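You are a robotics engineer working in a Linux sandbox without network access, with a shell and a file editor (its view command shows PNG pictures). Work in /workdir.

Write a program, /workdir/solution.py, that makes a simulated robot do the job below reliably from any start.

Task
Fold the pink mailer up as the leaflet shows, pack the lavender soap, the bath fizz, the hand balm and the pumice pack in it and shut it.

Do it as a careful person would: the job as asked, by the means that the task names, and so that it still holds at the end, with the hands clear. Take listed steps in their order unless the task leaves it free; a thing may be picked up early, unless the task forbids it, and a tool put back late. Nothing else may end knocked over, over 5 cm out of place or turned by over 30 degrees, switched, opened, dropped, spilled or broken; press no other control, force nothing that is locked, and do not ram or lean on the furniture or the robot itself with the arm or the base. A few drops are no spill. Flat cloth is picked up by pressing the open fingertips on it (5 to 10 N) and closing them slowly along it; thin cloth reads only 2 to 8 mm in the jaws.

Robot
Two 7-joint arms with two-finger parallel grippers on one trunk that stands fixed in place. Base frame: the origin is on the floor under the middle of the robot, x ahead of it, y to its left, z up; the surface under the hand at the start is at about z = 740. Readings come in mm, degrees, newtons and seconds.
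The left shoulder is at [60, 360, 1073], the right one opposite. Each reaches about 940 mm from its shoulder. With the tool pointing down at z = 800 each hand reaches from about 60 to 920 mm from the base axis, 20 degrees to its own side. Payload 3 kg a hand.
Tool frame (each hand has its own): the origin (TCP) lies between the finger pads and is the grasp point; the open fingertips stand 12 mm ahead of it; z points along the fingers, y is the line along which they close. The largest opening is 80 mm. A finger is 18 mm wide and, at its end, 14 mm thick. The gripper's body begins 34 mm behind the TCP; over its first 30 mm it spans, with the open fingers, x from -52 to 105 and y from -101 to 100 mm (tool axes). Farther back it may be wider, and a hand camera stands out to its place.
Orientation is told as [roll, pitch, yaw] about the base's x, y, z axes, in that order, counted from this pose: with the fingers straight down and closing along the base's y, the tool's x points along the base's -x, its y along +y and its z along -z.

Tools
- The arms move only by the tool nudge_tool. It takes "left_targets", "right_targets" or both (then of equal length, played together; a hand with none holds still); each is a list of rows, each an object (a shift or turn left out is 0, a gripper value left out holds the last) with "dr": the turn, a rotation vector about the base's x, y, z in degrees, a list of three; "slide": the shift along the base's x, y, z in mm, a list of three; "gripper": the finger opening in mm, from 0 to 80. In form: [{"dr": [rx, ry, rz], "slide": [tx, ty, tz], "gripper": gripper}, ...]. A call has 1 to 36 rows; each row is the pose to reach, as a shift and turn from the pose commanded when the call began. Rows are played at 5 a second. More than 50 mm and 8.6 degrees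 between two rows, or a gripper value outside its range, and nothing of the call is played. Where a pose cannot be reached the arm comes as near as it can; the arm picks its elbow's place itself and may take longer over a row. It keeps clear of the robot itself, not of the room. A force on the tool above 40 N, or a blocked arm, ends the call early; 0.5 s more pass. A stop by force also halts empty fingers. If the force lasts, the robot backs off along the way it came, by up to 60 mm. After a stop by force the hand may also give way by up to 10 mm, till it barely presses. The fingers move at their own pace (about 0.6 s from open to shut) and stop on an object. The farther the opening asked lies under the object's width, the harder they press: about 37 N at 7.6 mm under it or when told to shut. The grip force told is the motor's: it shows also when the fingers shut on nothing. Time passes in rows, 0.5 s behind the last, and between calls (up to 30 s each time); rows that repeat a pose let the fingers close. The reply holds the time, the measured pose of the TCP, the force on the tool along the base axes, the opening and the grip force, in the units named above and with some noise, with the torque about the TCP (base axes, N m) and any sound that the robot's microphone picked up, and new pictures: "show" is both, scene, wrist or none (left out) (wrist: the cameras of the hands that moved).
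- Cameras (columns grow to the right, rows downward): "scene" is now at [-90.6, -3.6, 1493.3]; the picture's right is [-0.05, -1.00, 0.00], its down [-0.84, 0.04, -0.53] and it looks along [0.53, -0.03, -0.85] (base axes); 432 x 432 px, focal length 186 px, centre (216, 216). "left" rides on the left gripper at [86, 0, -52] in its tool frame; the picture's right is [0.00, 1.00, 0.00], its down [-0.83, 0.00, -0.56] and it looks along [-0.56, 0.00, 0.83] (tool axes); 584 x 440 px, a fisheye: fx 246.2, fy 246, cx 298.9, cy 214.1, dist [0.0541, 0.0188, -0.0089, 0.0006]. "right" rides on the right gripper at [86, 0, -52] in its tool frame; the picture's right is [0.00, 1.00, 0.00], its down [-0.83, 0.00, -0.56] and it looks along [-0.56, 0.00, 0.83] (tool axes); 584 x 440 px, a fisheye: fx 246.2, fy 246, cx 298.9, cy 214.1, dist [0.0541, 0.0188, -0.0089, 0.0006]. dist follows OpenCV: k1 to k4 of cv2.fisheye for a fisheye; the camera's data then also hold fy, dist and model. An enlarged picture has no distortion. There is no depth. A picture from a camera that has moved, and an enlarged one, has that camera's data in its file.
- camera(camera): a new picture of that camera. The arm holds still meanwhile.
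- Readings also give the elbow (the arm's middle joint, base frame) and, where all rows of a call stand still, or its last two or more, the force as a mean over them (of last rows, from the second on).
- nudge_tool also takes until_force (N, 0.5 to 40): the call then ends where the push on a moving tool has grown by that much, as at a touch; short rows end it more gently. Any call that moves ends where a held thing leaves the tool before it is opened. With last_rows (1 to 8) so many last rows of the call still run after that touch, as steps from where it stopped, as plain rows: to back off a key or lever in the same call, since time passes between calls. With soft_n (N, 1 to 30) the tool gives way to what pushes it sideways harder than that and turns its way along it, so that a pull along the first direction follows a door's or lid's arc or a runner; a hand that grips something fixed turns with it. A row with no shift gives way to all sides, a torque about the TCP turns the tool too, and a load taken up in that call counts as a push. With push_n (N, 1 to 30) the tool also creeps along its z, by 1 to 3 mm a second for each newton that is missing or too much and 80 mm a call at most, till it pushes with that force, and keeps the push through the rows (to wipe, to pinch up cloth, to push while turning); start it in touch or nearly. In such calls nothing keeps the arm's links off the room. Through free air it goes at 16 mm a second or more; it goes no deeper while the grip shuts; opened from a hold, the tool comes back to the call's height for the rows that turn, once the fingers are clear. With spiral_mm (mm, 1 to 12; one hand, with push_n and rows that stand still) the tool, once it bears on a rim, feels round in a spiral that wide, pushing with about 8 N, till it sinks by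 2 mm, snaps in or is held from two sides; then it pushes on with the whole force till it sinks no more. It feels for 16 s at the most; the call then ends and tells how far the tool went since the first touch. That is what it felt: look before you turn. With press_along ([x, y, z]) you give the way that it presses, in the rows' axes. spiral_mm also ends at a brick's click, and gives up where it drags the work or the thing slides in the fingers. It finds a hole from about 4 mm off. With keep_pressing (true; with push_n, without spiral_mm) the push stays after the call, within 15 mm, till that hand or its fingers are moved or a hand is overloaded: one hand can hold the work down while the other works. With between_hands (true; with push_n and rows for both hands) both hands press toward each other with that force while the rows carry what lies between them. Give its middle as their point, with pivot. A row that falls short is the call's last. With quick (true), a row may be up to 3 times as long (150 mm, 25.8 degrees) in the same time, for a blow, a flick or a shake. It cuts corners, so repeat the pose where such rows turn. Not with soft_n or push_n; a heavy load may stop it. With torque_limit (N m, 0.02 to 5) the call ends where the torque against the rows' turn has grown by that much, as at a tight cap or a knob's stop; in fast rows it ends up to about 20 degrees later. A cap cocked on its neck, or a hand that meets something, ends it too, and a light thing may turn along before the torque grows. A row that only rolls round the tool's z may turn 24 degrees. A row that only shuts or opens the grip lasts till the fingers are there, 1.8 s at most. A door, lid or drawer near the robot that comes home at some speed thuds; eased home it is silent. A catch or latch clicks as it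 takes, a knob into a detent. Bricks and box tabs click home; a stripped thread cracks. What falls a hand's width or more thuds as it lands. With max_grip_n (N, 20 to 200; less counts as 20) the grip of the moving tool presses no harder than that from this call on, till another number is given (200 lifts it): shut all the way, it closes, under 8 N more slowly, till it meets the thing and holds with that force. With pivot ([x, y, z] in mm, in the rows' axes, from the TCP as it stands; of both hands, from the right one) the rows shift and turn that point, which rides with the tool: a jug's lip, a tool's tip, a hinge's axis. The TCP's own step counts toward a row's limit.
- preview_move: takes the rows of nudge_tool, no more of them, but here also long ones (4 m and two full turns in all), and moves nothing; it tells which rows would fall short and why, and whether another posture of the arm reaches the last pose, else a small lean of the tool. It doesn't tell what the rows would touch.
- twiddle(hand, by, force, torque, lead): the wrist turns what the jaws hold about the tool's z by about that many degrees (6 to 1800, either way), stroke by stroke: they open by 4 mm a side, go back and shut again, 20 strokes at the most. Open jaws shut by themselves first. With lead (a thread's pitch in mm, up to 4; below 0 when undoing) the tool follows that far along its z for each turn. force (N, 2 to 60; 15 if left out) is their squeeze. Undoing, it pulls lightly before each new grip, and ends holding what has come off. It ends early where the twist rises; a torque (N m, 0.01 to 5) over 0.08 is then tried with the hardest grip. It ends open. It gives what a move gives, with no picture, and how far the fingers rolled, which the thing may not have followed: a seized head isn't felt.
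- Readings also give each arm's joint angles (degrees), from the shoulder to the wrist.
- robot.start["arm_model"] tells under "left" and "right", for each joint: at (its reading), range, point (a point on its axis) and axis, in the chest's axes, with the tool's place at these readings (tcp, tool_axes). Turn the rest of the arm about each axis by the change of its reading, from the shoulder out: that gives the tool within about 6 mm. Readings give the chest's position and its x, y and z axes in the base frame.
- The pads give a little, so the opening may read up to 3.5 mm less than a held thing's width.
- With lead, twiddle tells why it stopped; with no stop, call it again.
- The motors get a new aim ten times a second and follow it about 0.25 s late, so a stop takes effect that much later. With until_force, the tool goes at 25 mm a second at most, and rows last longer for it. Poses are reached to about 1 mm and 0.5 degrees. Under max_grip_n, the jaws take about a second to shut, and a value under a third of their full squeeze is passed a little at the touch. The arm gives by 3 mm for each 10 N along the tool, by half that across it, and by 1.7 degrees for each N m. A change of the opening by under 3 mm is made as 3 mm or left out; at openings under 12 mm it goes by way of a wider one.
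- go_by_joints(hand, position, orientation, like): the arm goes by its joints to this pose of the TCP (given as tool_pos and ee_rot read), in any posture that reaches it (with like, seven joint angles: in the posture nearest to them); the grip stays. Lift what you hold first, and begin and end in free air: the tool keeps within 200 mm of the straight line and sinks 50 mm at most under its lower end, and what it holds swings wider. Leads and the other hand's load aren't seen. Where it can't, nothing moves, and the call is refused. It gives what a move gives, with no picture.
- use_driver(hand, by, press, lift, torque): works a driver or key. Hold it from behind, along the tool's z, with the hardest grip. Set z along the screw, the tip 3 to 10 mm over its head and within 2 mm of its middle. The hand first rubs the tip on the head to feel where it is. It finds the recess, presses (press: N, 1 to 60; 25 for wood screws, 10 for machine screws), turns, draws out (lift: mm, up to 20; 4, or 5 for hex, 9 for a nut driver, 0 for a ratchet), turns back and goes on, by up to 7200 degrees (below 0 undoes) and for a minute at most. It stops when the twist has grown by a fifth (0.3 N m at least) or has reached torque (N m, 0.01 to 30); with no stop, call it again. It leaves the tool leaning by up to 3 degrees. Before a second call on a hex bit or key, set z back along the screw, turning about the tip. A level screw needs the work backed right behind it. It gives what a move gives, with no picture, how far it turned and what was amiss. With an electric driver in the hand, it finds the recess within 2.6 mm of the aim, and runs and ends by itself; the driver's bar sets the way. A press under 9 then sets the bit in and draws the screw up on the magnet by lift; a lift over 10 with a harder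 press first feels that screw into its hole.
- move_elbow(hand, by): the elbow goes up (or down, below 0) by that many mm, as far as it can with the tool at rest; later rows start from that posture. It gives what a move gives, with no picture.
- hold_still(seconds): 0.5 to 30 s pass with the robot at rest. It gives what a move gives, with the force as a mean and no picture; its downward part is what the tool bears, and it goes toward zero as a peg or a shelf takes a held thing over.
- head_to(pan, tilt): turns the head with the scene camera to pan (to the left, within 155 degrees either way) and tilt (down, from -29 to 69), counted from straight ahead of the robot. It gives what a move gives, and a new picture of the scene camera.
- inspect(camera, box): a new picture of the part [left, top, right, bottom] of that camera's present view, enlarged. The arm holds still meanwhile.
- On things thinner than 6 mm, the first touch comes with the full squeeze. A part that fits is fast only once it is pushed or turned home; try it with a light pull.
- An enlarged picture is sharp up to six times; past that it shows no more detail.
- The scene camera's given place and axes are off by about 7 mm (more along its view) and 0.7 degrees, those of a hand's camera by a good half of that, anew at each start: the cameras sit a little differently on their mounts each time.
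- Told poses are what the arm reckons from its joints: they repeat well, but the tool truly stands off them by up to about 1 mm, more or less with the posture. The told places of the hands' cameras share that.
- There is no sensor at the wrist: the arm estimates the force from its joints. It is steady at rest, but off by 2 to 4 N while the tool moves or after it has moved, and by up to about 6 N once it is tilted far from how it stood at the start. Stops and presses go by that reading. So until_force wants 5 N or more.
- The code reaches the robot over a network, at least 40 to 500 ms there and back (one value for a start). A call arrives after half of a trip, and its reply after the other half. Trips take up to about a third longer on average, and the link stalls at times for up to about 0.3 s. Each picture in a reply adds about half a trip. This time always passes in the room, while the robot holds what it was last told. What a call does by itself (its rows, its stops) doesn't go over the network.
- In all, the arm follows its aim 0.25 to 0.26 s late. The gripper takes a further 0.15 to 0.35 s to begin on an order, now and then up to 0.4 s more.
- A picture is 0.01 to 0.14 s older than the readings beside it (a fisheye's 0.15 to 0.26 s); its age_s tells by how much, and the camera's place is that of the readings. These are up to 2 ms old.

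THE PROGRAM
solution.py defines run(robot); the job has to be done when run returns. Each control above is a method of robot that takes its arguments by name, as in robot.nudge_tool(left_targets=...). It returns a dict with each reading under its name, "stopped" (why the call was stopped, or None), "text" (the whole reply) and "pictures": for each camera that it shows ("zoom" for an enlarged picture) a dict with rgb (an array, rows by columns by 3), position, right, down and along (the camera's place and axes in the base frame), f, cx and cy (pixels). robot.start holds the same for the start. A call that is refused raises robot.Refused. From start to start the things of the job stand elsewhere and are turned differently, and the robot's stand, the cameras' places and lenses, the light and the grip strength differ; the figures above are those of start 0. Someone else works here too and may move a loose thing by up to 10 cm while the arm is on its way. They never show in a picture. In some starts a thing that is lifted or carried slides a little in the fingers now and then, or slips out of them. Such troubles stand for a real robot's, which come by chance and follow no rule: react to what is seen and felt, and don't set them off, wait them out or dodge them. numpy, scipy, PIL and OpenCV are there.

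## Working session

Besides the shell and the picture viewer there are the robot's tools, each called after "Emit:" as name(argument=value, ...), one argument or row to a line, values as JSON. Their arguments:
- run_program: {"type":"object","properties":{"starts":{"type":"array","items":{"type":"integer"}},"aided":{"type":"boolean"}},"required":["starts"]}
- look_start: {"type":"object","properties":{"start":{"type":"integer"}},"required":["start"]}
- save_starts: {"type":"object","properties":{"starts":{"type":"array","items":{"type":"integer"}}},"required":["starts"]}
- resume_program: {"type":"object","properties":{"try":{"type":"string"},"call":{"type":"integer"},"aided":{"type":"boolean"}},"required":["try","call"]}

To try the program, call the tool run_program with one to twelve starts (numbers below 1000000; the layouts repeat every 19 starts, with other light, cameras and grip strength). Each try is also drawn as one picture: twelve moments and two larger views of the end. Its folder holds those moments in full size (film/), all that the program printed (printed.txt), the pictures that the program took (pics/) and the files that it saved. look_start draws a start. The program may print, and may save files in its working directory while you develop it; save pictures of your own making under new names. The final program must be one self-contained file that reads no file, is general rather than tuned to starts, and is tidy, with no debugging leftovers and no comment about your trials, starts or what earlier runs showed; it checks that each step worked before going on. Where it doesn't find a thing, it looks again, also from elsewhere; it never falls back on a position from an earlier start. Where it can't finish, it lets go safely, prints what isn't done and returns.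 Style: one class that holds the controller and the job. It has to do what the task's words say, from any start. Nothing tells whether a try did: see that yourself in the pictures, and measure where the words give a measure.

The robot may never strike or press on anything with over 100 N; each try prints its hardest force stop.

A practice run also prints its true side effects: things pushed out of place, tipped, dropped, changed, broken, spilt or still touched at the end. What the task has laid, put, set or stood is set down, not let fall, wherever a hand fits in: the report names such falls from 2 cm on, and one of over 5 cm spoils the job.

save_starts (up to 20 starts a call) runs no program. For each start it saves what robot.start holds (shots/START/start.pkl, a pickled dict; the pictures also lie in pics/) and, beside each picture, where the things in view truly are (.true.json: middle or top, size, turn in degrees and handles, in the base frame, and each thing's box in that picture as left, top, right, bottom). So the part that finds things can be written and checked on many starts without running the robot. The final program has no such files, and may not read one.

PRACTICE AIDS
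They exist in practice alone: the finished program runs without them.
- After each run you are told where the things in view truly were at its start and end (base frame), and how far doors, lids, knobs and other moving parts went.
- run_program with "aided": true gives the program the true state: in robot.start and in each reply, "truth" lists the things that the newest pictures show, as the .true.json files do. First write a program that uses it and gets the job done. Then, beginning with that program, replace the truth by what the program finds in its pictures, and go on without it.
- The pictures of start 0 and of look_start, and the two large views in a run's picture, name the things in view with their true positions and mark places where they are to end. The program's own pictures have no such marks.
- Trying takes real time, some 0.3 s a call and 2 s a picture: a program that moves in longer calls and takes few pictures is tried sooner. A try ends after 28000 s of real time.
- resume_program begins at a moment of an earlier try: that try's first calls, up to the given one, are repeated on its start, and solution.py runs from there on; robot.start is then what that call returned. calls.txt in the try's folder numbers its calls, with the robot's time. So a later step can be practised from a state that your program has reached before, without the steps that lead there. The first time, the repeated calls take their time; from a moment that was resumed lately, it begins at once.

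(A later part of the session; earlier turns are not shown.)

```bash
cd /workdir; cat dev/job.py; cat dev/r.py
```

```text
ITEMS={'lavender soap':(70,44),'bath fizz':(62,40),'hand balm':(72,30),'pumice pack':(60,36)}
MX,MY=np.diag([-1.,1,1,1]),np.diag([1.,-1,1,1])
OTHER={'left':'right','right':'left'}
def wrap(a): return (a+180)%360-180
def down(x,y,z,yaw=0): return T((x,y,740+z+12),rot('z',yaw)@R0)
def yface(x,y,z,t): return hand((x,y,z),(0,sd(t),-cd(t)),cam=(-1,0,0),off=(0,14,12))
def xface(x,y,z,t,way=1,off=(-7.5,0,11.5)): return hand((x,y,z),(0,way*sd(t),-cd(t)),cam=(0,-way,0),off=off)
class Job(Dev):
    m=1
    def W(s,P): return (s.W(P[0]),P[1]) if isinstance(P,tuple) else s.B@(P if s.m>0 else MX@P@MY)
    def mv(s,h,P,grip=None,**kw): return s.go(h,[s.W(p) for p in P] if isinstance(P,list) else s.W(P),grip,**kw)
    def both(s,paths,grip=None,**kw): return s.play({h:[s.W(p) for p in v] for h,v in paths.items()},grip,**kw)
    def unW(s,P):
        L=np.linalg.inv(s.B)@P; return L if s.m>0 else MX@L@MY
    def lc(s,h): return s.unW(s.cmd[h])
    def loc(s,h): return s.unW(s.pose(h))
    def log(s,tag,h=None,off=(0,0,12)):
        A=s.angles(); m=s.truth().get('pink mailer',{})
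        t='' if h is None else ' %s tip %s F %s w%.0f'%(h[0],s.tip(h,off).round().astype(int),((s.B[:3,:3].T@s.force(h))*[s.m,1,1]).round().astype(int),s.last[h+'_width'])
        c=(np.linalg.inv(s.B)@[*m['centre'],1])[:3].round().astype(int) if m else ''
        print(tag+t,'box',c,'%.0f'%wrap(m['yaw']-s.yaw()) if m else '',' '.join(('%s=%.1f' if kv[0][1:] in ('iw','wt') else '%s=%.0f')%kv for kv in sorted(A.items()) if abs(kv[1])>1.5))
    def yaw(s): return np.degrees(np.arctan2(s.B[1,0],s.B[0,0]))
    def frame(s,r=None):
        t=s.truth(r); m=t['pink mailer']; c=np.array(m['centre'][:2]); yaws=[]
        for n,a in (('front wall',0),('back wall',0),('lid',0),('left outer wall',90),('right outer wall',90),('left wall top',90),('right wall top',90)):
            if n in t: ax=t[n]['axis']; yaws.append((np.degrees(np.arctan2(ax[1],ax[0]))+a-m['yaw']+90)%180-90)
        yaw=m['yaw']+(np.clip(np.mean(yaws),-.5,.5) if yaws else 0); R=rot('z',yaw); cs=[c]
        for n,p in {'back wall':(0,51.6),'front wall':(0,-51.6),'left outer wall':(-98.3,0),'right outer wall':(98.3,0)}.items():
            if n in t: cs.append(t[n]['pivot'][:2]-R[:2,:2]@p)
        s.B=T([*np.mean(cs,0),740],R); return s.B
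    def find(s,tag='',**kw):
        s.see(tag,**kw); s.frame(s.seen)
    def rest(s,h): return down(430,330 if h=='left' else -330,280)
    def park(s):
        t=s.truth()
        for h,side,names in (('left',1,list(ITEMS)[:2]),('right',-1,list(ITEMS)[2:])):
            for n in names:
                x,y,_=t[n]['centre']; yaw=(t[n]['yaw']+90+side*20)%180-90-side*20
                if abs(y)>410: continue
                spots=[(px,side*470) for px in (480,570,660,750)]
                px,py=next(p for p in spots if all(np.hypot(*(np.array(t[k]['centre'][:2])-p))>88 for k in names if k!=n))
                s.go(h,[down(x,y,90,yaw),down(x,y,30,yaw),down(x,y,5,yaw)],grip=ITEMS[n][1]+24)
                s.go(h,s.cmd[h],grip=0,max_grip_n=20); w=s.last[h+'_width']
                s.go(h,[down(x,y,50,yaw),down(px,py,50),down(px,py,15),down(px,py,5.5)])
                s.go(h,s.cmd[h],grip=w+20); s.go(h,down(px,py,90)); t[n]['centre']=[px,py,749]; print('parked',n,w)
        s.play({h:[s.rest(h)] for h in OTHER})
    def drag(s,goal):
        turn_=wrap(np.degrees(np.arctan2(goal[1,0],goal[0,0]))-s.yaw())
        def at(t): return T(s.B[:3,3]+(goal-s.B)[:3,3]*t,rot('z',s.yaw()+turn_*t))
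        side=np.sign(at(.5)[1,0]); sides={'left':side,'right':-side}
        def P(h,t,z,gap=1.5):
            B=at(t); N=np.array([[.502*sides[h],.865],[.839*sides[h],-.544]])
            c=np.linalg.solve(N,np.array([151.2,30.3])+gap+np.abs(N@B[:2,:2].T)@[9,14])
            return down(*(B@[*c,0,1])[:2],z)
        s.play({h:[P(h,0,100,8),P(h,0,10,8)] for h in sides},{'left':0,'right':0})
        s.play({h:[P(h,0,1,8),P(h,0,1,8),P(h,0,1)] for h in sides},mm=3)
        s.play({h:[P(h,t,1) for t in np.linspace(0,1,12)] for h in sides},mm=12); s.rep()
        s.play({h:[P(h,1,1,5),P(h,1,60,8)] for h in sides})
    def front(s,F,K):
        X=-28; off=(0,14,12)
        hold=lambda y,z: xface(-10,y,z,26,-1,(0,0,12))
        s.both({K:[hold(70,90),hold(70,14)],F:[yface(X,-140,90,3),yface(X,-118,14,0)]},{F:0,K:80})
        s.press(K,7); s.frame()
        def P(a,out=0):
            r=np.interp(a,[0,25,58],[156,153,143])+out; z=.3+r*sd(a)
            return yface(X,51.6-r*cd(a),z,min(1.8*(z-.3),20+.45*z,52))
        s.mv(F,[yface(X,-114,1.5,0),yface(X,-113,.3,0),P(0),P(0)],mm=4); s.log('0',F,off)
        s.mv(F,[P(a) for a in np.arange(0,5.1,.5)]+[P(a) for a in np.arange(6,28.1,1.5)]+[P(a) for a in range(31,59,3)],mm=8); s.log('58',F,off)
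        s.mv(F,[P(a,(58-a)*.4) for a in range(53,22,-5)]+[yface(X,-150,70,30)]); s.log('off',F,off); s.frame()
        s.mv(F,[xface(X,-150,70,20),xface(X,-130,27,35),xface(X,-82,27,35)]); s.log('under',F)
        Q=lambda a: xface(X,51.6-134*cd(a),134*sd(a),min(55,25+a*.9))
        s.mv(F,[Q(a) for a in range(15,56,5)]); s.log('55',F)
        s.mv(F,[Q(a) for a in range(50,19,-5)]); s.log('20',F)
        s.mv(K,[hold(70,14),hold(70,50),hold(3,60)],mm=10); s.log('unheld',F); s.frame()
        def Q(a,r=47): return xface(X,-51.6-r*cd(a)-1.4*sd(a),1.4+r*sd(a)-1.4*cd(a),38)
        s.both({K:[hold(4,20),hold(5,-1)],F:[Q(50,44),Q(45,44)]},mm=4); s.log('reheld',K); s.frame()
        s.mv(F,[Q(a) for a in range(45,141,10)]+[Q(139)],mm=12); s.log('139',F)
        s.sh(F,(0,0,-25),until_force=14,mm=2); s.log('pressed',F)
        s.sh(F,(0,0,-8),mm=3); s.log('pressed',F)
        s.mv(K,[hold(14,20),hold(60,100),hold(200,130)]); s.log('free',F); s.frame()
    def back(s,F,K):
        X=-15; Q=lambda y,z,t: xface(X,y,z,t,-1)
        def A(a,r=47): return Q(51.6+r*cd(a)+1.4*sd(a),1.4+r*sd(a)-1.4*cd(a),np.interp(a,[75,140],[47,36]))
        s.mv(K,[Q(300,130,30),Q(295,42,38),Q(240,42,40)],grip=0); s.log('under',K)
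        s.mv(K,[Q(222,88,50),Q(190,134,56),Q(160,162,60),Q(124,178,62)],mm=15); s.log('up',K)
        s.mv(K,[Q(92,105,60),A(72)],mm=15); s.log('72',K)
        s.mv(K,[A(a) for a in range(80,121,8)]); s.log('120',K)
        s.mv(K,[A(a) for a in (126,132,139)]); s.log('139',K)
        s.sh(K,(0,0,-25),until_force=14,mm=2); s.log('pressed',K)
        s.sh(K,(0,0,-12),mm=3); s.last=s.robot.hold_still(seconds=8); s.log('pressed',K)
        s.mv(K,[A(a) for a in range(140,69,-10)]+[Q(130,70,47),Q(200,120,30)]); s.log('released',F); s.frame()
        Q=lambda a,r=47: xface(-28,-51.6-r*cd(a)-1.4*sd(a),1.4+r*sd(a)-1.4*cd(a),38)
        s.mv(F,[Q(a) for a in range(140,69,-10)]+[xface(-28,-110,100,20)]); s.log('released',F)
    def wall(s,z,x=-70): return hand((x,-51.6,z),cam=(-1,0,0))
    def take(s,H,fw=85):
        y=-45/np.tan(np.radians(fw))
        s.mv(H,[T((0,y-20,0))@s.wall(250),T((0,y,0))@s.wall(80),T((0,y,0))@s.wall(28)],grip=36)
        s.mv(H,s.lc(H),grip=0,max_grip_n=200); s.log('took',H); s.B=s.B@T((0,y,0))
    def carry(s,H,goal):
        s.mv(H,s.wall(48)); s.B=goal; s.mv(H,[s.wall(48),s.wall(35),s.wall(27)]); s.log('carried',H)
    def one(s,x,y,z,t=0): return hand((x,y,z),(0,sd(t),-cd(t)),off=(0,47,12))
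    def low(s,x,y,z=26): return hand((x,y,z),(-cd(30),0,-sd(30)),cam=(0,0,1))
    def sweep(s,way,z,t,angles):
        out=[]
        for e,r in angles:
            n=np.array([-sd(e),cd(e)]); c=np.array([94.9+r*cd(e),r*sd(e)])-n*1.4-np.clip(n*4,-1,1)*[7,9]
            out.append(s.one(c[0],way*(51.6-c[1]),z,t))
        return out
    GO=[(e,36) for e in range(0,106,15)]+[(120,30),(135,26),(150,28),(160,35),(166,43)]
    BACK=[(e,38) for e in range(155,70,-20)]
    def front_ear(s,S):
        s.mv(S,[s.one(131,-80,150),s.one(131,-80,22)],grip=80)
        s.mv(S,s.sweep(-1,22,0,s.GO),mm=12); s.log('fe',S,(0,47,12))
        s.mv(S,s.sweep(-1,22,0,s.BACK)+[s.one(135,-25,22),s.one(150,-25,100)],mm=25); s.log('fe rest',S,(0,47,12))
    def back_ear(s,S,bw):
        y0=51.6+26/np.tan(np.radians(bw)); low=s.low
        s.mv(S,[low(200,y0+28,70),low(190,y0+28),low(133,y0+28)],grip=0); s.log('low',S)
        s.mv(S,[low(131,y0-10),low(120,y0-30),low(103,y0-34),low(91,y0-34)],mm=12); s.log('be',S)
        s.leave_low(S,y0)
    def leave_low(s,S,y0): s.mv(S,[s.low(135,y0-34),s.low(190,y0-34,70),s.one(150,10,120,10)]); s.log('be rest',S)
    def back_ear2(s,S,dwell=3):
        z,t=26,20; off=(0,47,12)
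        s.mv(S,[s.one(146,18,90,t),s.one(146,22,z,t)],grip=80)
        s.mv(S,s.sweep(1,z,t,[(55,34),(75,33),(90,32),(105,31),(120,31),(135,32),(150,34)]),mm=12); s.log('be2',S,off)
        s.last=s.robot.hold_still(seconds=dwell); s.see('dwelt')
        s.mv(S,s.sweep(1,z,t,[(e,33) for e in (130,110,90,72)])+[s.one(135,18,z,t),s.one(150,10,100,t)],mm=25); s.log('be2 rest',S,off)
    def corner(s,bw,lid,out=0,press=0):
        return T((0,0,-press))@s.about((0,51.6,1.4),'x',bw)@s.about((0,109.4,1.4),'x',lid)@hand((-72-out*cd(37),195+out*sd(37),1.4),(cd(37),-sd(37),0),cam=(-sd(37),-cd(37),0))
    def take_lid(s,H,bw,lid):
        s.mv(H,[s.wall(170,-150),s.corner(bw,lid,70),s.corner(bw,lid,15),s.corner(bw,lid)],grip=56)
        s.mv(H,s.lc(H),grip=0); s.log('lid taken',H)
        s.mv(H,[s.corner(90,5),s.corner(90,5),s.corner(90,5,0,3),s.corner(90,-4,0,3)],mm=15); s.log('lid set',H); s.see('lid set')
    def about(s,p,axis,deg): return T(p)@T(R=rot(axis,deg))@T(-np.array(p,float))
    def hold(s,z=27,fw=90,x=-70): return s.about((0,-51.6,1.4),'x',90-fw)@s.wall(z,x)
    def side(s,x,z,t=0,gap=0,c=14,y=-10): return hand((x,y,z),(-sd(t),0,-cd(t)),off=(0,gap/2+c,12)),gap
    def under(s,H,S,edge,a=15):
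        P=s.lc(H); up=lambda a: T((0,0,a*.4))@s.about((-edge,0,0),'y',-a)@P
        s.both({H:[up(a),up(a)],S:[s.side(250,120,45),s.side(240,54,45)]}); s.log('tilt',S,(0,14,12))
        s.mv(S,[s.side(196,54,45)]); s.log('under',S,(0,14,12))
        s.both({H:[up(a) for a in (10,5,0)],S:[s.side(196,57,45),s.side(190,62,45),s.side(178,66,42)]},mm=15); s.log('down',S,(0,14,12))
    def roll(s,S,H=None):
        s.mv(S,[s.side(149,88,25,0),s.side(116,97,8,0),s.side(100,96,0,26),s.side(82,92,0,50)],mm=14); s.log('roll',S,(0,39,12))
        s.mv(S,[s.side(55,76,0,50),s.side(55,46,0,50,0)],mm=14); s.log('roll',S,(0,25,12))
        if H: s.mv(H,[s.corner(90,4),s.corner(90,4,0,2)]); s.see('leant')
        s.mv(S,[s.side(62,31,0,40,0),s.side(74,22,0,27,0)],mm=7); s.log('roll',S)
    def latch(s,S):
        P=lambda x,z,g=0: (hand((x,-10,z)),g)
        s.mv(S,[P(93,15,26),P(93,15.5,10),P(94,16.5),P(95,17.5),P(95,17.5)],mm=3,max_grip_n=200); s.log('pinch',S)
        for k in range(3):
            if k==2:
                s.mv(S,[P(107,18,24),P(107,18,24),P(107,17,24),P(107,16,24)]); s.log('jerk',S)
                s.mv(S,[P(107,10,24),P(107,10,24)],mm=2.5); s.log('seat',S); break
            s.mv(S,[P(95+4*k,10),P(95+4*k,10)],mm=2.5); s.log('load',S)
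            s.mv(S,[P(95+4*k,10,18)]*3); s.log('seat',S)
            if s.tip(S)[2]<15.2: break
            s.mv(S,[P(95,17,18),P(95,17),P(95,17.5),P(95,18),P(95,18)],mm=4); s.log('again',S)
        s.mv(S,[P(95,17,30),P(95,25,30),P(95,75,30),(hand((100,-25,110)),30)]); s.see('open')
    def pack(s):
        t=s.truth(s.robot.camera(camera='scene'))
        for n,h,X,z in (('lavender soap','left',-34,16),('bath fizz','left',34,16),('hand balm','right',-34,29),('pumice pack','right',34,29)):
            side=1 if h=='left' else -1
            x,y,_=t[n]['centre']; yaw=(t[n]['yaw']+90+side*20)%180-90-side*20
            s.go(h,[down(x,y,110,yaw),down(x,y,30,yaw),down(x,y,7,yaw)],grip=ITEMS[n][1]+24)
            s.go(h,s.cmd[h],grip=0,max_grip_n=20); w=s.last[h+'_width']
            P=lambda z: s.B@hand((X,-4,z))
            s.go(h,[down(x,y,100,yaw),P(100),P(z+12),P(z)])
            s.go(h,s.cmd[h],grip=w+7,max_grip_n=200); s.go(h,[P(z+15),P(100)]+([s.rest(h)] if X>0 else [])); print('packed',n,w)
    def wing(s,S,grip=0):
        P=lambda x,c,z=108: hand((x,51.6-c,z),(-cd(20),0,-sd(20)),cam=(0,0,-1))
        s.mv(S,[P(200,-38,150),P(150,-38),P(115,-38)],grip=32)
        s.mv(S,[P(115,0),P(104,10),P(88,11),P(58,11)],mm=14); s.log('wing',S)
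        s.mv(S,[(P(58,6),20),(P(58,1.5+grip/4),grip),P(58,1.5+grip/4),P(58,1.5+grip/4)]); s.log('wing',S)
    def unwing(s,S):
        P=lambda x,c,z=108: hand((x,51.6-c,z),(-cd(20),0,-sd(20)),cam=(0,0,-1))
        s.mv(S,[(P(58,6),32),P(60,11),P(80,11),P(104,11),P(150,11,130),P(190,11,190)]); s.log('unwing',S)
    def tuck(s,S):
        def P(e,r=42): 
            n=np.array([-cd(e),-sd(e)]); c=np.array([51.6-r*sd(e),159.1+r*cd(e)])-1.4*n
            return hand((-10,c[0]+9*np.clip(cd(e)*5,-1,1),c[1]))
        s.mv(S,[hand((-150,40,250)),hand((-10,85,245)),hand((-10,75,200))],grip=0)
        s.mv(S,[P(e) for e in range(0,106,15)]+[P(112)],mm=15); s.log('tuck',S)
        s.mv(S,[P(e) for e in (95,75,55)]+[hand((-10,25,240))]); s.log('tuck rest',S)
    def shut(s,F,K):
        back=lambda y,z: hand((25,y,z),cam=(0,1,0))
        front=lambda y,z,t=40: hand((-15,y,z),(0,sd(t),-cd(t)),off=(-9,0,12))
        s.both({K:[back(130,230),back(125,85)],F:[front(-120,200),front(-110,110)]},{K:80,F:0}); s.see('ready')
        s.mv(K,[back(85,78),back(66,60),back(63,40)],mm=15); s.see('pushed')
        s.mv(F,[front(-70,103),front(-55,100),front(-44,98)],mm=10); s.log('bend',F); s.see('')
        s.both({K:[back(63,32)],F:[front(-38,90)]},mm=5); s.log('bend',F); s.see('',zoom=130)
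        s.both({K:[back(63,22)],F:[front(-43,74)]},mm=5); s.log('in',F); s.see('')
        s.mv(F,[front(-75,90),front(-70,130,25),front(-30,110,25),front(-30,80,25)]); s.see('over')
        s.both({K:[back(70,60),back(100,160)],F:[front(-32,70,25),front(-33,62,25)]},mm=15); s.log('down',F)
        s.sh(F,(0,0,-15),until_force=15,mm=2); s.log('home',F); s.last=s.robot.hold_still(seconds=4); s.see('')
        s.sh(F,(0,-40,100)); s.see('end',zoom=130); s.last=s.robot.hold_still(seconds=5); s.see('end')
def run(robot):
    b=Job(robot); b.find('walls'); b.B=T((471,0,740),rot('z',-90)); L,R='left','right'
    b.latch(R)
    if b.A.get('rwt',90)<78: return
    b.mv(L,b.corner(90,-1)); b.mv(L,b.lc(L),grip=56); b.mv(L,[b.corner(90,-1,70),b.wall(190,-170)])
    b.m=-1; b.mv(R,[T((0,-25,0))@b.hold(130,87),b.hold(70,87),b.hold(27,87)],grip=30); b.mv(R,b.lc(R),grip=0); b.log('took',R); b.see('took')
    b.m=-1; b.front_ear(L); b.back_ear(L,88); b.back_ear2(L); b.see('ears')
    b.under(R,L,100,17); b.roll(L); b.latch(L)
    if b.A.get('lwt',90)<78: return
    b.mv(R,b.lc(R),grip=30); b.mv(R,b.hold(120)); b.play({h:[b.rest(h)] for h in OTHER}); b.m=1; b.find('tray',zoom=150)
    b.pack(); b.find('packed',zoom=150)
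    b.mv(L,[b.wall(200,-150),b.corner(89,b.A.get('lid',0),70),b.corner(89,b.A.get('lid',0),15),b.corner(89,b.A.get('lid',0))],grip=56); b.mv(L,b.lc(L),grip=0); b.mv(L,b.corner(90,0)); b.log('lid',L)
    b.wing(R); b.see('wing')
    b.mv(L,b.lc(L),grip=56); b.mv(L,[b.corner(90,0,70),b.wall(200,-190)])
    b.m=-1; b.wing(L,8); b.last=robot.hold_still(seconds=2); b.see('wing'); b.unwing(L); b.m=1; b.see('wing rest')
    b.tuck(L); b.unwing(R); b.see('flaps',zoom=150,at=(0,30,100))
    b.shut(L,R)
```

```bash
cd /workdir; ls runs/053_start11 runs/053_start11/pics runs/053_start11/film; cat runs/053_start11/calls.txt | cut -c1-150 | tail -70; cat dev/mock.py; cat dev/sheet.py
```

```text
runs/053_start11:
calls.txt
film
film.png
pics
printed.txt
solution.py

runs/053_start11/film:
00_218s.png
01_220s.png
02_242s.png
03_253s.png
04_269s.png
05_285s.png
06_289s.png
07_305s.png
08_322s.png
09_323s.png
10_331s.png
11_341s.png

runs/053_start11/pics:
126_scene.json
126_scene.png
138_scene.json
138_scene.png
144_scene.json
144_scene.png
156_scene.json
156_scene.png
158_scene.json
158_scene.png
177_scene.json
177_scene.png
181_scene.json
181_scene.png
182_zoom.json
182_zoom.png
183_scene.json
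183_scene.png
77 199.0 s hold_still
78 199.4 s camera
79 202.2 s nudge_tool
80 202.5 s camera
81 203.8 s nudge_tool
82 206.8 s nudge_tool
83 207.8 s nudge_tool
84 209.5 s nudge_tool
85 212.5 s nudge_tool
86 214.6 s nudge_tool
87 216.0 s nudge_tool
88 216.4 s camera
89 218.0 s nudge_tool
90 219.4 s nudge_tool
91 219.8 s camera
92 223.0 s nudge_tool
93 224.7 s nudge_tool
94 226.9 s nudge_tool
95 229.7 s nudge_tool
96 231.5 s nudge_tool
97 233.8 s nudge_tool
98 236.3 s nudge_tool
99 238.0 s nudge_tool
100 239.7 s nudge_tool
101 241.7 s nudge_tool
102 242.1 s camera
103 243.2 s nudge_tool
104 244.9 s nudge_tool
105 247.5 s nudge_tool
106 251.4 s nudge_tool
107 252.8 s nudge_tool
108 253.2 s camera
109 257.8 s nudge_tool
110 261.9 s nudge_tool
111 264.8 s nudge_tool
112 269.4 s nudge_tool
113 272.1 s nudge_tool
114 276.6 s nudge_tool
115 278.2 s nudge_tool
116 281.1 s nudge_tool
117 284.9 s hold_still
118 285.4 s camera
119 288.2 s nudge_tool
120 288.6 s camera
121 291.5 s nudge_tool
122 292.6 s nudge_tool
123 294.0 s nudge_tool
124 296.5 s nudge_tool
125 298.5 s nudge_tool
126 300.4 s nudge_tool
127 303.6 s nudge_tool
128 305.3 s nudge_tool
129 307.9 s nudge_tool
130 310.3 s nudge_tool
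131 312.2 s nudge_tool
132 314.4 s nudge_tool
133 317.1 s nudge_tool
134 318.8 s nudge_tool
135 320.5 s nudge_tool
136 322.3 s nudge_tool
137 322.7 s camera
138 324.2 s nudge_tool
139 326.5 s nudge_tool
140 329.8 s nudge_tool
141 330.2 s camera
142 330.7 s inspect
143 331.2 s camera
144 334.1 s nudge_tool
145 336.2 s nudge_tool
146 340.4 s nudge_tool
"""Dry run of solution.py: kinematic only; checks row limits and counts time."""
import sys,pickle,runpy,copy,json,numpy as np,io,contextlib
from scipy.spatial.transform import Rotation as Rot
R0=np.diag([-1.,1,-1])
class Refused(Exception): pass
class Mock:
    Refused=Refused
    def __init__(s,yaw=-90,c=(470,0)):
        s.start=pickle.load(open('shots/11/start.pkl','rb')); s.t=0; s.calls=0
        s.start['truth']=[dict(name='pink mailer',centre=[*c,741],yaw=yaw,tilt=0)]+[dict(name=n,centre=[x,y,749],yaw=0) for n,x,y in (('lavender soap',480,470),('bath fizz',570,470),('hand balm',480,-470),('pumice pack',570,-420))]
        s.r=dict(s.start); s.r['stopped']=None; s.r['text']='time'
    def out(s): s.calls+=1; s.r['time']=s.t; return dict(s.r)
    def nudge_tool(s,**k):
        n=0; f=3 if k.get('quick') else 1
        for h in ('left','right'):
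            rows=k.get(h+'_targets')
            if not rows: continue
            assert 1<=len(rows)<=36; n=len(rows); p,R=np.zeros(3),Rot.identity()
            for i,r in enumerate(rows):
                q,Q=np.array(r['slide']),Rot.from_rotvec(r['dr'],degrees=True)
                if np.linalg.norm(q-p)>50*f or np.degrees((Q*R.inv()).magnitude())>8.6*f: raise Refused('row %d %s %s'%(i,q-p,np.degrees((Q*R.inv()).magnitude())))
                p,R=q,Q
                if 'gripper' in r: assert 0<=r['gripper']<=80; s.r[h+'_width']=max(r['gripper'],3)
            s.r[h+'_tool_pos']=(s.r[h+'_tool_pos']+p).round(2).tolist()
            s.r[h+'_ee_rot']=(R*Rot.from_euler('xyz',s.r[h+'_ee_rot'],degrees=True)).as_euler('xyz',degrees=True).tolist()
        s.t+=.2*n+.8; return s.out()
    def camera(s,camera): s.t+=.5; return s.out()
    def inspect(s,camera,box): s.t+=.5; return s.out()
    def hold_still(s,seconds): s.t+=seconds; return s.out()
    def __getattr__(s,n): return lambda **k: s.out()
m=Mock(*map(float,sys.argv[1:2]))
buf=io.StringIO()
with contextlib.redirect_stdout(buf): runpy.run_path('solution.py')['run'](m)
print('mock ok: %d calls, %.0f s'%(m.calls,m.t))
import sys,glob,cv2,numpy as np
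d=sorted(glob.glob('runs/*'))[-1] if sys.argv[1]=='-' else glob.glob('runs/%s_*'%sys.argv[1])[0]
size=int(sys.argv[2]) if len(sys.argv)>2 else 400
cols=int(sys.argv[3]) if len(sys.argv)>3 else 4
fs=sorted(f for f in glob.glob(d+'/pics/*.png') if (len(sys.argv)>5 and any(k in f for k in sys.argv[5].split(','))) or (len(sys.argv)<6 and 'zoom' in f))
if len(sys.argv)>4: fs=eval('fs[%s]'%sys.argv[4])
ims=[]
for f in fs:
    im=cv2.imread(f); h,w=im.shape[:2]
    if w>h: im=im[:,(w-h)//2:(w+h)//2]
    im=cv2.resize(im,(size,size),interpolation=cv2.INTER_AREA); cv2.putText(im,f.split('/')[-1][:-4],(3,14),0,.5,(0,255,255),1); ims.append(im)
cols=min(cols,len(ims))
while len(ims)%cols: ims.append(ims[0]*0)
cv2.imwrite('pics/sheet.png',np.vstack([np.hstack(ims[i:i+cols]) for i in range(0,len(ims),cols)]))
print(d,len(fs))
```

```bash
cd /workdir; cat runs/050_start11/printed.txt
```

```text
walls t=219 [471.0, 0.0, 742.0] -90.0 0 bw=91 fw=86 lid=3 rfe=90 riw=59 rlw=-1 row=90 rwt=98 tf=1
pinch r tip [95 -9 22] F [ 5 -1  4] w9 box [0 2 1] 0 bw=91 fw=85 lid=3 rfe=90 riw=109 row=90 rwt=71
eased r tip [ 94 -10  18] F [1 1 1] w26 box [0 2 1] 0 bw=91 fw=85 lid=3 rfe=90 riw=109 row=90 rwt=70
seat r tip [94 -9 17] F [1 1 3] w26 box [0 2 2] 0 bw=91 fw=85 lid=3 rfe=90 riw=109 row=90 rwt=70
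open t=227 [473.0, 0.0, 742.0] -90.0 0 fw=85 lbe=-1 lid=3 rfe=90 riw=109 rlw=-1 row=90 rwt=70 tf=1
took r tip [-71 -54  26] F [-1  2  1] w3 box [-1  0  2] 0 bw=91 fw=87 lid=-3 rfe=90 riw=108 row=90 rwt=70
took t=238 [471.0, 1.0, 742.0] -90.0 0 bw=91 fw=87 lfe=-1 lid=-3 rfe=90 riw=108 rlw=-1 row=90 rwt=70
fe l tip [ 61 -31  21] F [-1  2  1] w80 box [-1 -1  2] 0 fw=87 lfe=164 rfe=90 riw=107 row=90 rwt=70
fe rest l tip [151 -24  99] F [-1  0  0] w80 box [-1  0  2] 0 bw=89 fw=87 lfe=85 rfe=90 riw=107 row=90 rwt=70
low l tip [134  81  25] F [-1  0  1] w0 box [-1  0  2] 0 fw=87 rfe=89 riw=107 row=90 rwt=70
be l tip [92 20 26] F [0 1 2] w0 box [0 0 2] 0 fw=87 lbe=115 lfe=85 rfe=89 riw=106 row=90 rwt=70
be rest l tip [198  11 120] F [0 0 1] w0 box [-1  0  2] 0 bw=88 fw=87 rfe=89 riw=106 row=90 rwt=70
be2 l tip [74 26 25] F [ 0 -2  2] w80 box [0 0 2] -1 fw=87 lbe=146 lfe=85 rfe=89 riw=105 row=90 rwt=70
dwelt t=271 [471.0, 0.0, 742.0] -90.0 0 fw=87 lbe=145 lfe=85 liw=1 lwt=1 rfe=89 riw=105 row=90 rwt=70
be2 rest l tip [151  12  99] F [-1  0  0] w80 box [-1  0  2] 0 fw=87 lbe=85 rfe=89 riw=94 row=89 rwt=69
ears t=275 [471.0, 1.0, 742.0] -90.0 0 bw=81 fw=87 lbe=85 liw=1 lwt=1 rfe=89 riw=94 row=89 rwt=69
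tilt l tip [241  -9  54] F [1 1 2] w0 box [ 3 -1 34] 0 bw=81 fw=82 lid=-3 rfe=89 riw=92 row=89 rwt=71
under l tip [197  -9  53] F [-1  0  0] w0 box [ 3 -1 34] 0 bw=81 fw=82 lbe=85 lfe=85 rfe=89 riw=91 row=89 rwt=71
down l tip [179  -8  66] F [ 2 -1  1] w0 box [0 0 2] 0 fw=87 lbe=85 lfe=85 liw=9 low=32 lwt=10 rfe=89 riw=90 row=89 rwt=73
roll l tip [84 -8 91] F [3 0 2] w49 box [0 0 2] 0 fw=87 lbe=90 lfe=90 liw=12 low=90 lwt=16 rfe=89 riw=90 row=89 rwt=73
roll l tip [56 -9 46] F [0 0 4] w50 box [-1  0  2] 0 fw=87 lbe=90 lfe=90 liw=44 low=90 lwt=71 rfe=89 riw=89 row=89 rwt=73
roll l tip [88 -9 21] F [-2  0  0] w27 box [-1  0  2] 0 bw=81 fw=87 lbe=90 lfe=90 liw=86 low=90 lwt=71 rfe=89 riw=89 row=89 rwt=74
pinch l tip [96 -9 21] F [ 0  1 -1] w9 box [-1 -1  3] 0 fw=87 lbe=90 lfe=90 liw=112 low=90 lwt=68 rfe=89 riw=89 row=89 rwt=74
eased l tip [95 -9 18] F [-1 -1  2] w26 box [-1  0  2] 0 fw=87 lbe=89 lfe=89 liw=104 low=89 lwt=64 rfe=89 riw=89 row=89 rwt=74
seat l tip [95 -9 17] F [ 0 -2  5] w26 box [-1  0  2] 0 fw=87 lbe=89 lfe=89 liw=94 low=89 lwt=74 rfe=89 riw=89 row=89 rwt=74
open t=295 [471.0, 1.0, 742.0] -90.0 0 fw=87 lfe=85 liw=61 low=51 lwt=40 rfe=89 riw=88 row=89 rwt=74
```

View /workdir/runs/053_start11/film.png

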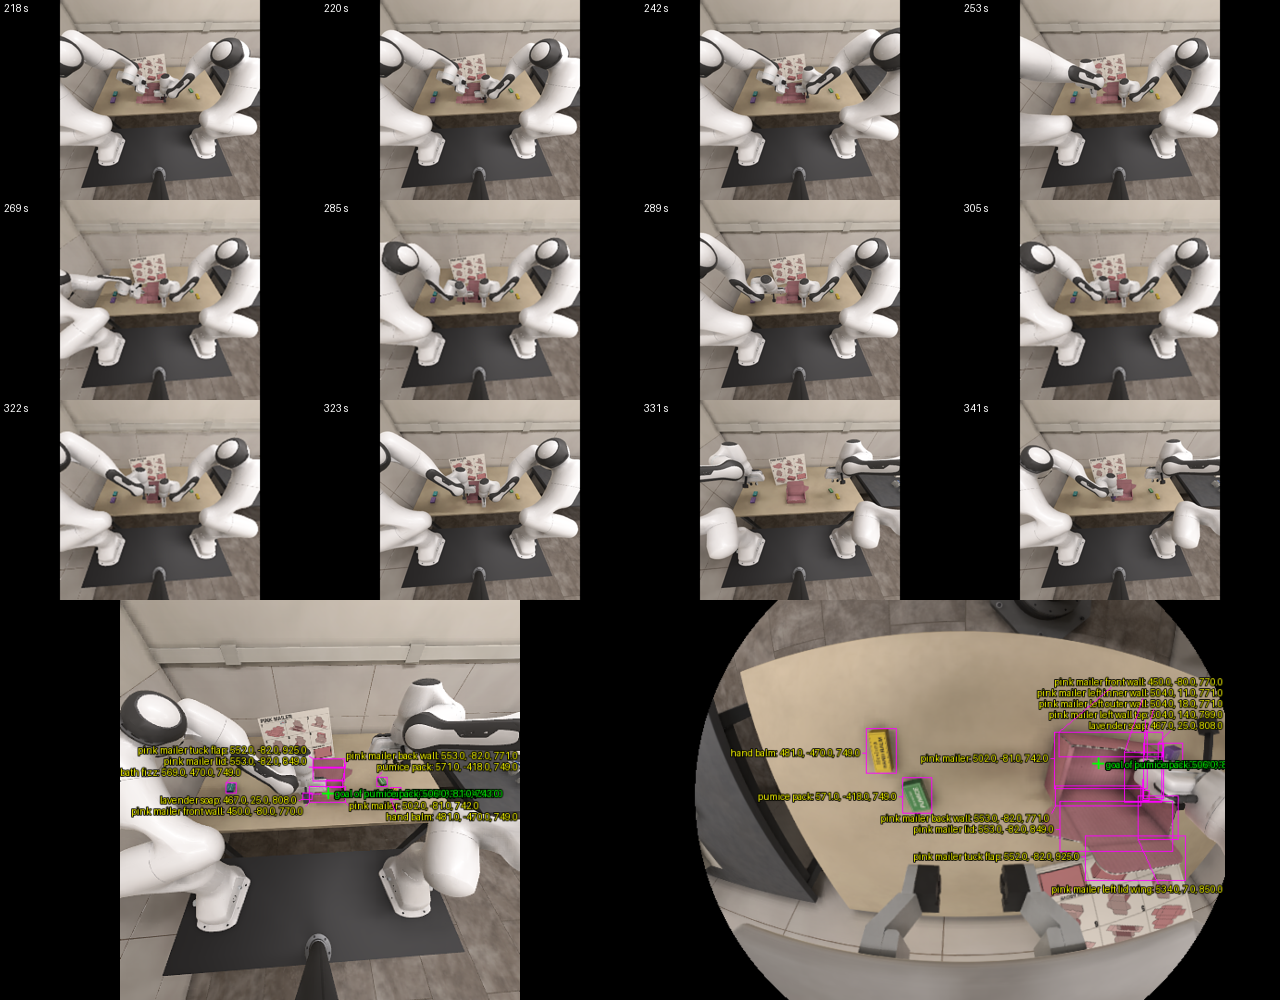

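View /workdir/runs/053_start11/pics/182_zoom.png

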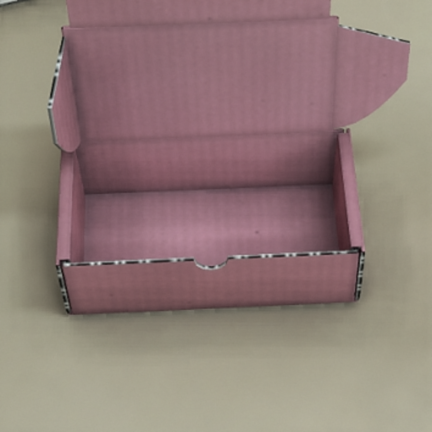

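```bash
cd /workdir; python3 -c "
import cv2,numpy as np
ims=[cv2.imread('runs/053_start11/film/%s.png'%n) for n in ('04_269s','05_285s','07_305s')]
print(ims[0].shape)
h,w=ims[0].shape[:2]
o=[cv2.resize(i[int(h*.3):int(h*.6),int(w*.28):int(w*.58)],(520,520),interpolation=cv2.INTER_CUBIC) for i in ims]
cv2.imwrite('pics/a.png',np.hstack(o))"; ls pics | head -50
```

```text
(400, 640, 3)
a.png
hands.png
leaf.png
rect.png
sheet.png
survey.png
top.png
top_s.png
```

View /workdir/pics/a.png

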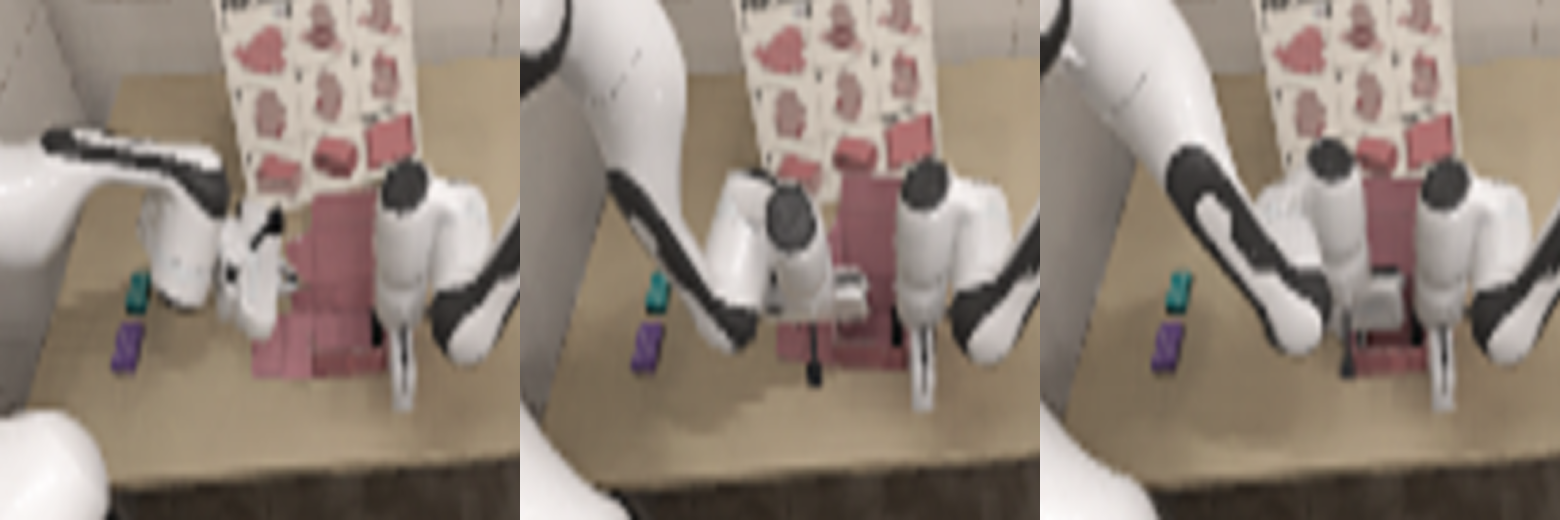

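```bash
cd /workdir; for r in 030 034 035 036; do echo == $r; cat runs/${r}_start11/printed.txt | cut -c1-170; done; cat dev/frames.json | head -c 2500
```

```text
== 030
parked t=39 [482.0, -4.0, 741.0] -88.0 0 
 left [321.8, 49.3, 753.3] [-0.2, -0.1, 0.1] err [-0.3  0.7  0.3] F [0.4, -1.5, 0.4] w 0.0
 right [586.4, 48.9, 753.7] [-0.2, -0.2, -0.1] err [-1.5  0.3  0.7] F [0.2, -2.7, 1.1] w 0.0
dragged t=59 [456.0, -67.0, 742.0] -1.0 0 
0 r tip [ -30 -108    0] F [ 1 -9  2] w0 box [0 1 2] 0 
28 r tip [-29 -90  71] F [  0 -10   2] w0 box [ 1  6 21] 0 bw=22 fw=9 low=2
in r tip [-30 -79  60] F [ 0 -3 -1] w0 box [ 1  7 22] 0 bw=23 fw=6 low=2
58 r tip [-30 -25 122] F [-1 -2  0] w0 box [ 0 25 44] 0 bw=56 fw=5 low=2
18 r tip [-31 -82  52] F [-2 12 36] w0 box [ 1  5 21] 0 bw=22 low=3
unheld r tip [-31 -82  50] F [-3 10 28] w0 box [ 1  6 21] 0 bw=22
reheld l tip [-9 12  9] F [-1 -2 24] w80 box [1 1 4] 0 bw=17 fw=41
100 r tip [-30 -49  47] F [-1 -3 -4] w0 box [0 1 2] 0 bw=13 fw=94
rest r tip [ -31 -125   52] F [0 1 1] w0 box [0 1 1] 0 bw=13 fw=46
125 r tip [-29 -33  36] F [ 3 -4  0] w0 box [0 0 1] 0 bw=13 fw=125
135 r tip [-30 -27  29] F [2 0 1] w0 box [ 1 31 17] -2 bw=17 fw=65
pressed r tip [-30 -27   6] F [1 3 5] w0 box [ 2 38 11] -3 bw=17 fw=65
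pressed r tip [-29 -27   5] F [ 1  5 11] w0 box [ 1 39 11] -3 bw=17 fw=65
end t=110 [464.0, 23.0, 751.0] -6.0 10 bw=17 fw=65
== 034
 t=99 [457.0, -60.0, 755.0] -1.0 16 bw=23 fw=15 low=4 row=4
x t=99 [457.0, -60.0, 755.0] -1.0 16 bw=23 fw=16 low=4 row=4
 left [447.5, -32.7, 763.5] [-0.1, -26.6, -90.3] err [0. 0. 0.] F [-5.4, 0.7, 35.1] w 80.1
 right [427.5, -154.9, 775.7] [0.1, -38.1, 89.2] err [0. 0. 0.] F [-0.1, -3.7, -2.8] w 0.0
{'front wall': ([457.0, -110.0, 769.0], 15.5), 'back wall': ([458.0, -10.0, 741.0], 23.4), 'lid': ([459.0, 47.0, 749.0], 0.3)}
== 035
dragged t=59 [456.0, -67.0, 742.0] -1.0 0 
0 r tip [ -28 -107    1] F [ 0 -9  1] w0 box [0 2 2] 0 
58 r tip [-28 -25 122] F [ 0 -2  1] w0 box [ 1 26 44] 0 bw=55 fw=6 low=3 row=3
off r tip [ -28 -150   70] F [ 0  1 -1] w0 box [ 1  6 19] 0 bw=20 fw=2 low=3 row=3
under r tip [-28 -88  23] F [ 1  0 -1] w0 box [ 0  0 21] -0 bw=22 fw=2 low=3
55 r tip [-28 -30 103] F [ 0 -1 -2] w0 box [ 0 19 45] -0 bw=56 fw=3 low=3
20 r tip [-28 -81  41] F [ 0 -2  2] w0 box [ 0  1 24] -0 bw=26 fw=2 low=3
unheld r tip [-28 -80  41] F [1 0 1] w0 box [ 0  3 24] -0 bw=25 fw=2
reheld l tip [-9  4  7] F [-2 -4 19] w80 box [0 0 2] -0 bw=14 fw=47
139 r tip [-27 -24  30] F [ 0 -5  2] w0 box [0 0 1] 0 bw=14 fw=136 lfe=-3 rfe=-3
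pressed r tip [-27 -22  30] F [1 0 6] w0 box [0 2 1] 0 bw=14 fw=137 lfe=-6 rfe=-6
pressed r tip [-28 -23  25] F [-1  1 13] w0 box [0 2 1] 0 bw=14 fw=141 lfe=-13 rfe=-13
free r tip [-27 -22  24] F [ 1  0 12] w0 box [0 2 1] 0 bw=17 fw=142 lfe=-12 rfe=-12
under l tip [-14 244  45] F [ 0 -2  4] w17 box [0 0 1] 0 bw=19 fw=142 lfe=-12 rfe=-12
up l tip [-14 126 179] F [0 0 1] w0 box [0 0 1] 0 bw=63 fw=142 lfe=-13 lid=9 rfe=-13 tf=2
72 l tip [-13  72  51] F [-1  4 10] w0 box [0 0 1] 0 bw=76 fw=142 lfe=-13 lid=3
120 l tip [-14  34  47] F [2 0 5] w0 box [0 0 1] 0 bw=118 fw=142 lfe=-13
139 l tip [-14  24  39] F [0 4 9] w0 box [0 0 1] 0 bw=131 fw=142 lfe=-13 lid=-12
pressed l tip [-12  23  36] F [0 3 8] w0 box [1 0 1] 0 bw=134 fw=140 lfe=-10 lid=-17
pressed l tip [-13  21  32] F [ 0  1 21] w0 box [1 0 1] 0 bw=138 fw=140 lbe=-3 lfe=-9 lid=-24 rbe=-3
 t=126 [458.0, -56.0, 741.0] -1.0 0 bw=138 fw=140 lbe=-4 lfe=-9 lid=-24 rbe=-4 tf=1
released r tip [-27 -25  26] F [0 0 5] w0 box [0 2 1] 0 bw=75 fw=138 lfe=-6 lid=-9 rfe=-6
released r tip [ -28 -117   99] F [-1  1 -2] w0 box [ 1 19  1] -1 bw=74 fw=85 lid=-9
end t=138 [459.0, -35.0, 741.0] -2.0 0 bw=74 fw=85 lbe=-1 lfe=-1 lid=-9 rfe=-1 tf=1
== 036
walls t=138 [459.0, -35.0, 741.0] -2.0 0 bw=74 fw=85 lbe=-1 lfe=-1 lid=-9 rfe=-1 tf=1
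took l tip [-70 -56  28] F [-1 -1  0] w3 box [ 0 -4  2] -0 bw=72 fw=90 lid=-9
carried l tip [-70 -52  28] F [0 0 5] w3 box [0 0 2] 0 bw=71 fw=90 lid=-9
fe 90 r tip [103 -15  22] F [1 1 0] w80 box [-1  1  1] 1 fw=90 rfe=112
fe 166 r tip [ 60 -31  22] F [-1  0  0] w80 box [0 0 1] 0 fw=90 rfe=167
fe rest r tip [150 -25 120] F [2 0 0] w80 box [0 0 1] 0 bw=70 fw=90 rfe=87
low r tip [132  87  26] F [-2  0  1] w0 box [0 0 2] 0 fw=90
be 100 r tip [91 25 27] F [1 0 1] w0 box [-1  1  2] 1 bw=84 fw=90 rbe=115 rfe=87
be rest r tip [247  10 140] F [1 1 0] w0 box [0 0 1] 0 bw=75 fw=90 lid=-9
be 90 r tip [103  23  26] F [0 0 2] w80 box [0 0 1] 1 fw=90 rbe=100 rfe=87
be 166 r tip [60 39 25] F [1 2 0] w80 box [-1  1  2] 1 fw=90 rbe=158 rfe=87
be rest r tip [169  -1 130] F [0 0 0] w80 box [0 0 2] 0 bw=56 fw=90 rbe=68
end t=193 [470.0, 0.0, 742.0] -90.0 0 bw=56 fw=90 lbe=-1 lfe=-1 rbe=68
[[568.6198056513551, 50.84032649202166, 107.42561374163652], [458.2006232514064, -13.473614200839446, -99.01548133691156], [485.43866576715175, 47.9956310564392, 122.18137669326914], [475.4564829228207, -18.49189777415843, -60.275083754796185], [484.9917274665361, 14.262958552729893, -156.29412701173626], [631.0311214746406, 36.277907627276306, 65.77533160140707], [506.1741892952433, 131.76185614510743, 99.95189612937604], [640.7814272421244, 55.80035810042246, 115.91577471604975], [509.21943694359004, 28.27692339900831, -33.78147036507866], [452.4755380300532, 72.33127632864569, -115.48611931979454], [342.75273762832546, -81.42757785177443, -103.2881593250117], [482.20075178787783, -3.9812360833681186, -88.19438931117115], [492.95759009886024, -81.935339202283, 107.12797739764676], [585.7612328743439, 15.338854398564408, -122.41738774054971], [576.3812828223439, -142.730621216297, 58.64638157923597], [414.05947322434696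, 93.24386253675533, 154.0547653216481], [490.94240706748434, -85.28720810428628, -154.21787532062788], [539.3859512977123, 59.446976043491375, -72.63559919086404], [391.76690990137746, 54.46980548166642, -87.57884820501235]]
```

```bash
cd /workdir; cat dev/top.py; python3 - <<'E'
import json,cv2,numpy as np
ims=[]
for s in range(19):
    im=cv2.imread(f'shots/{s}/pics/000_scene.png'); im=cv2.resize(im,(320,320),interpolation=cv2.INTER_AREA); cv2.putText(im,str(s),(3,20),0,.7,(0,255,255),2); ims.append(im)
ims.append(ims[0]*0)
cv2.imwrite('pics/a.png',np.vstack([np.hstack(ims[i:i+5]) for i in range(0,20,5)]))
E
ls shots/0/pics
```

```text
import sys,pickle; sys.path.insert(0,'dev')
from lib0 import *
ims=[]
for s in map(int,sys.argv[1:]):
    st=pickle.load(open(f'shots/{s}/start.pkl','rb')); p=st['pictures']['scene']
    xs=np.arange(1000,-100,-2.5); ys=np.arange(700,-700,-2.5)
    P=np.stack([*np.meshgrid(xs,ys,indexing='ij'),np.full((len(xs),len(ys)),740.)],-1)
    uv=project(p,P).astype(np.float32); im=cv2.remap(p['rgb'],uv[...,0],uv[...,1],cv2.INTER_CUBIC)[...,::-1].copy()
    for x in range(0,1001,100):
        r=int((1000-x)/2.5); cv2.putText(im,str(x),(0,r+4),0,.35,(0,255,255),1)
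        for y in range(-600,601,100): cv2.circle(im,(int((700-y)/2.5),r),1,(0,0,255),-1)
    cv2.putText(im,str(s),(500,20),0,.6,(0,255,255),1); ims.append(im)
cv2.imwrite('pics/top.png',np.vstack([np.hstack(ims[i:i+3]) for i in range(0,len(ims),3)]))
000_left.json
000_left.png
000_left.true.json
000_right.json
000_right.png
000_right.true.json
000_scene.json
000_scene.png
000_scene.true.json
```

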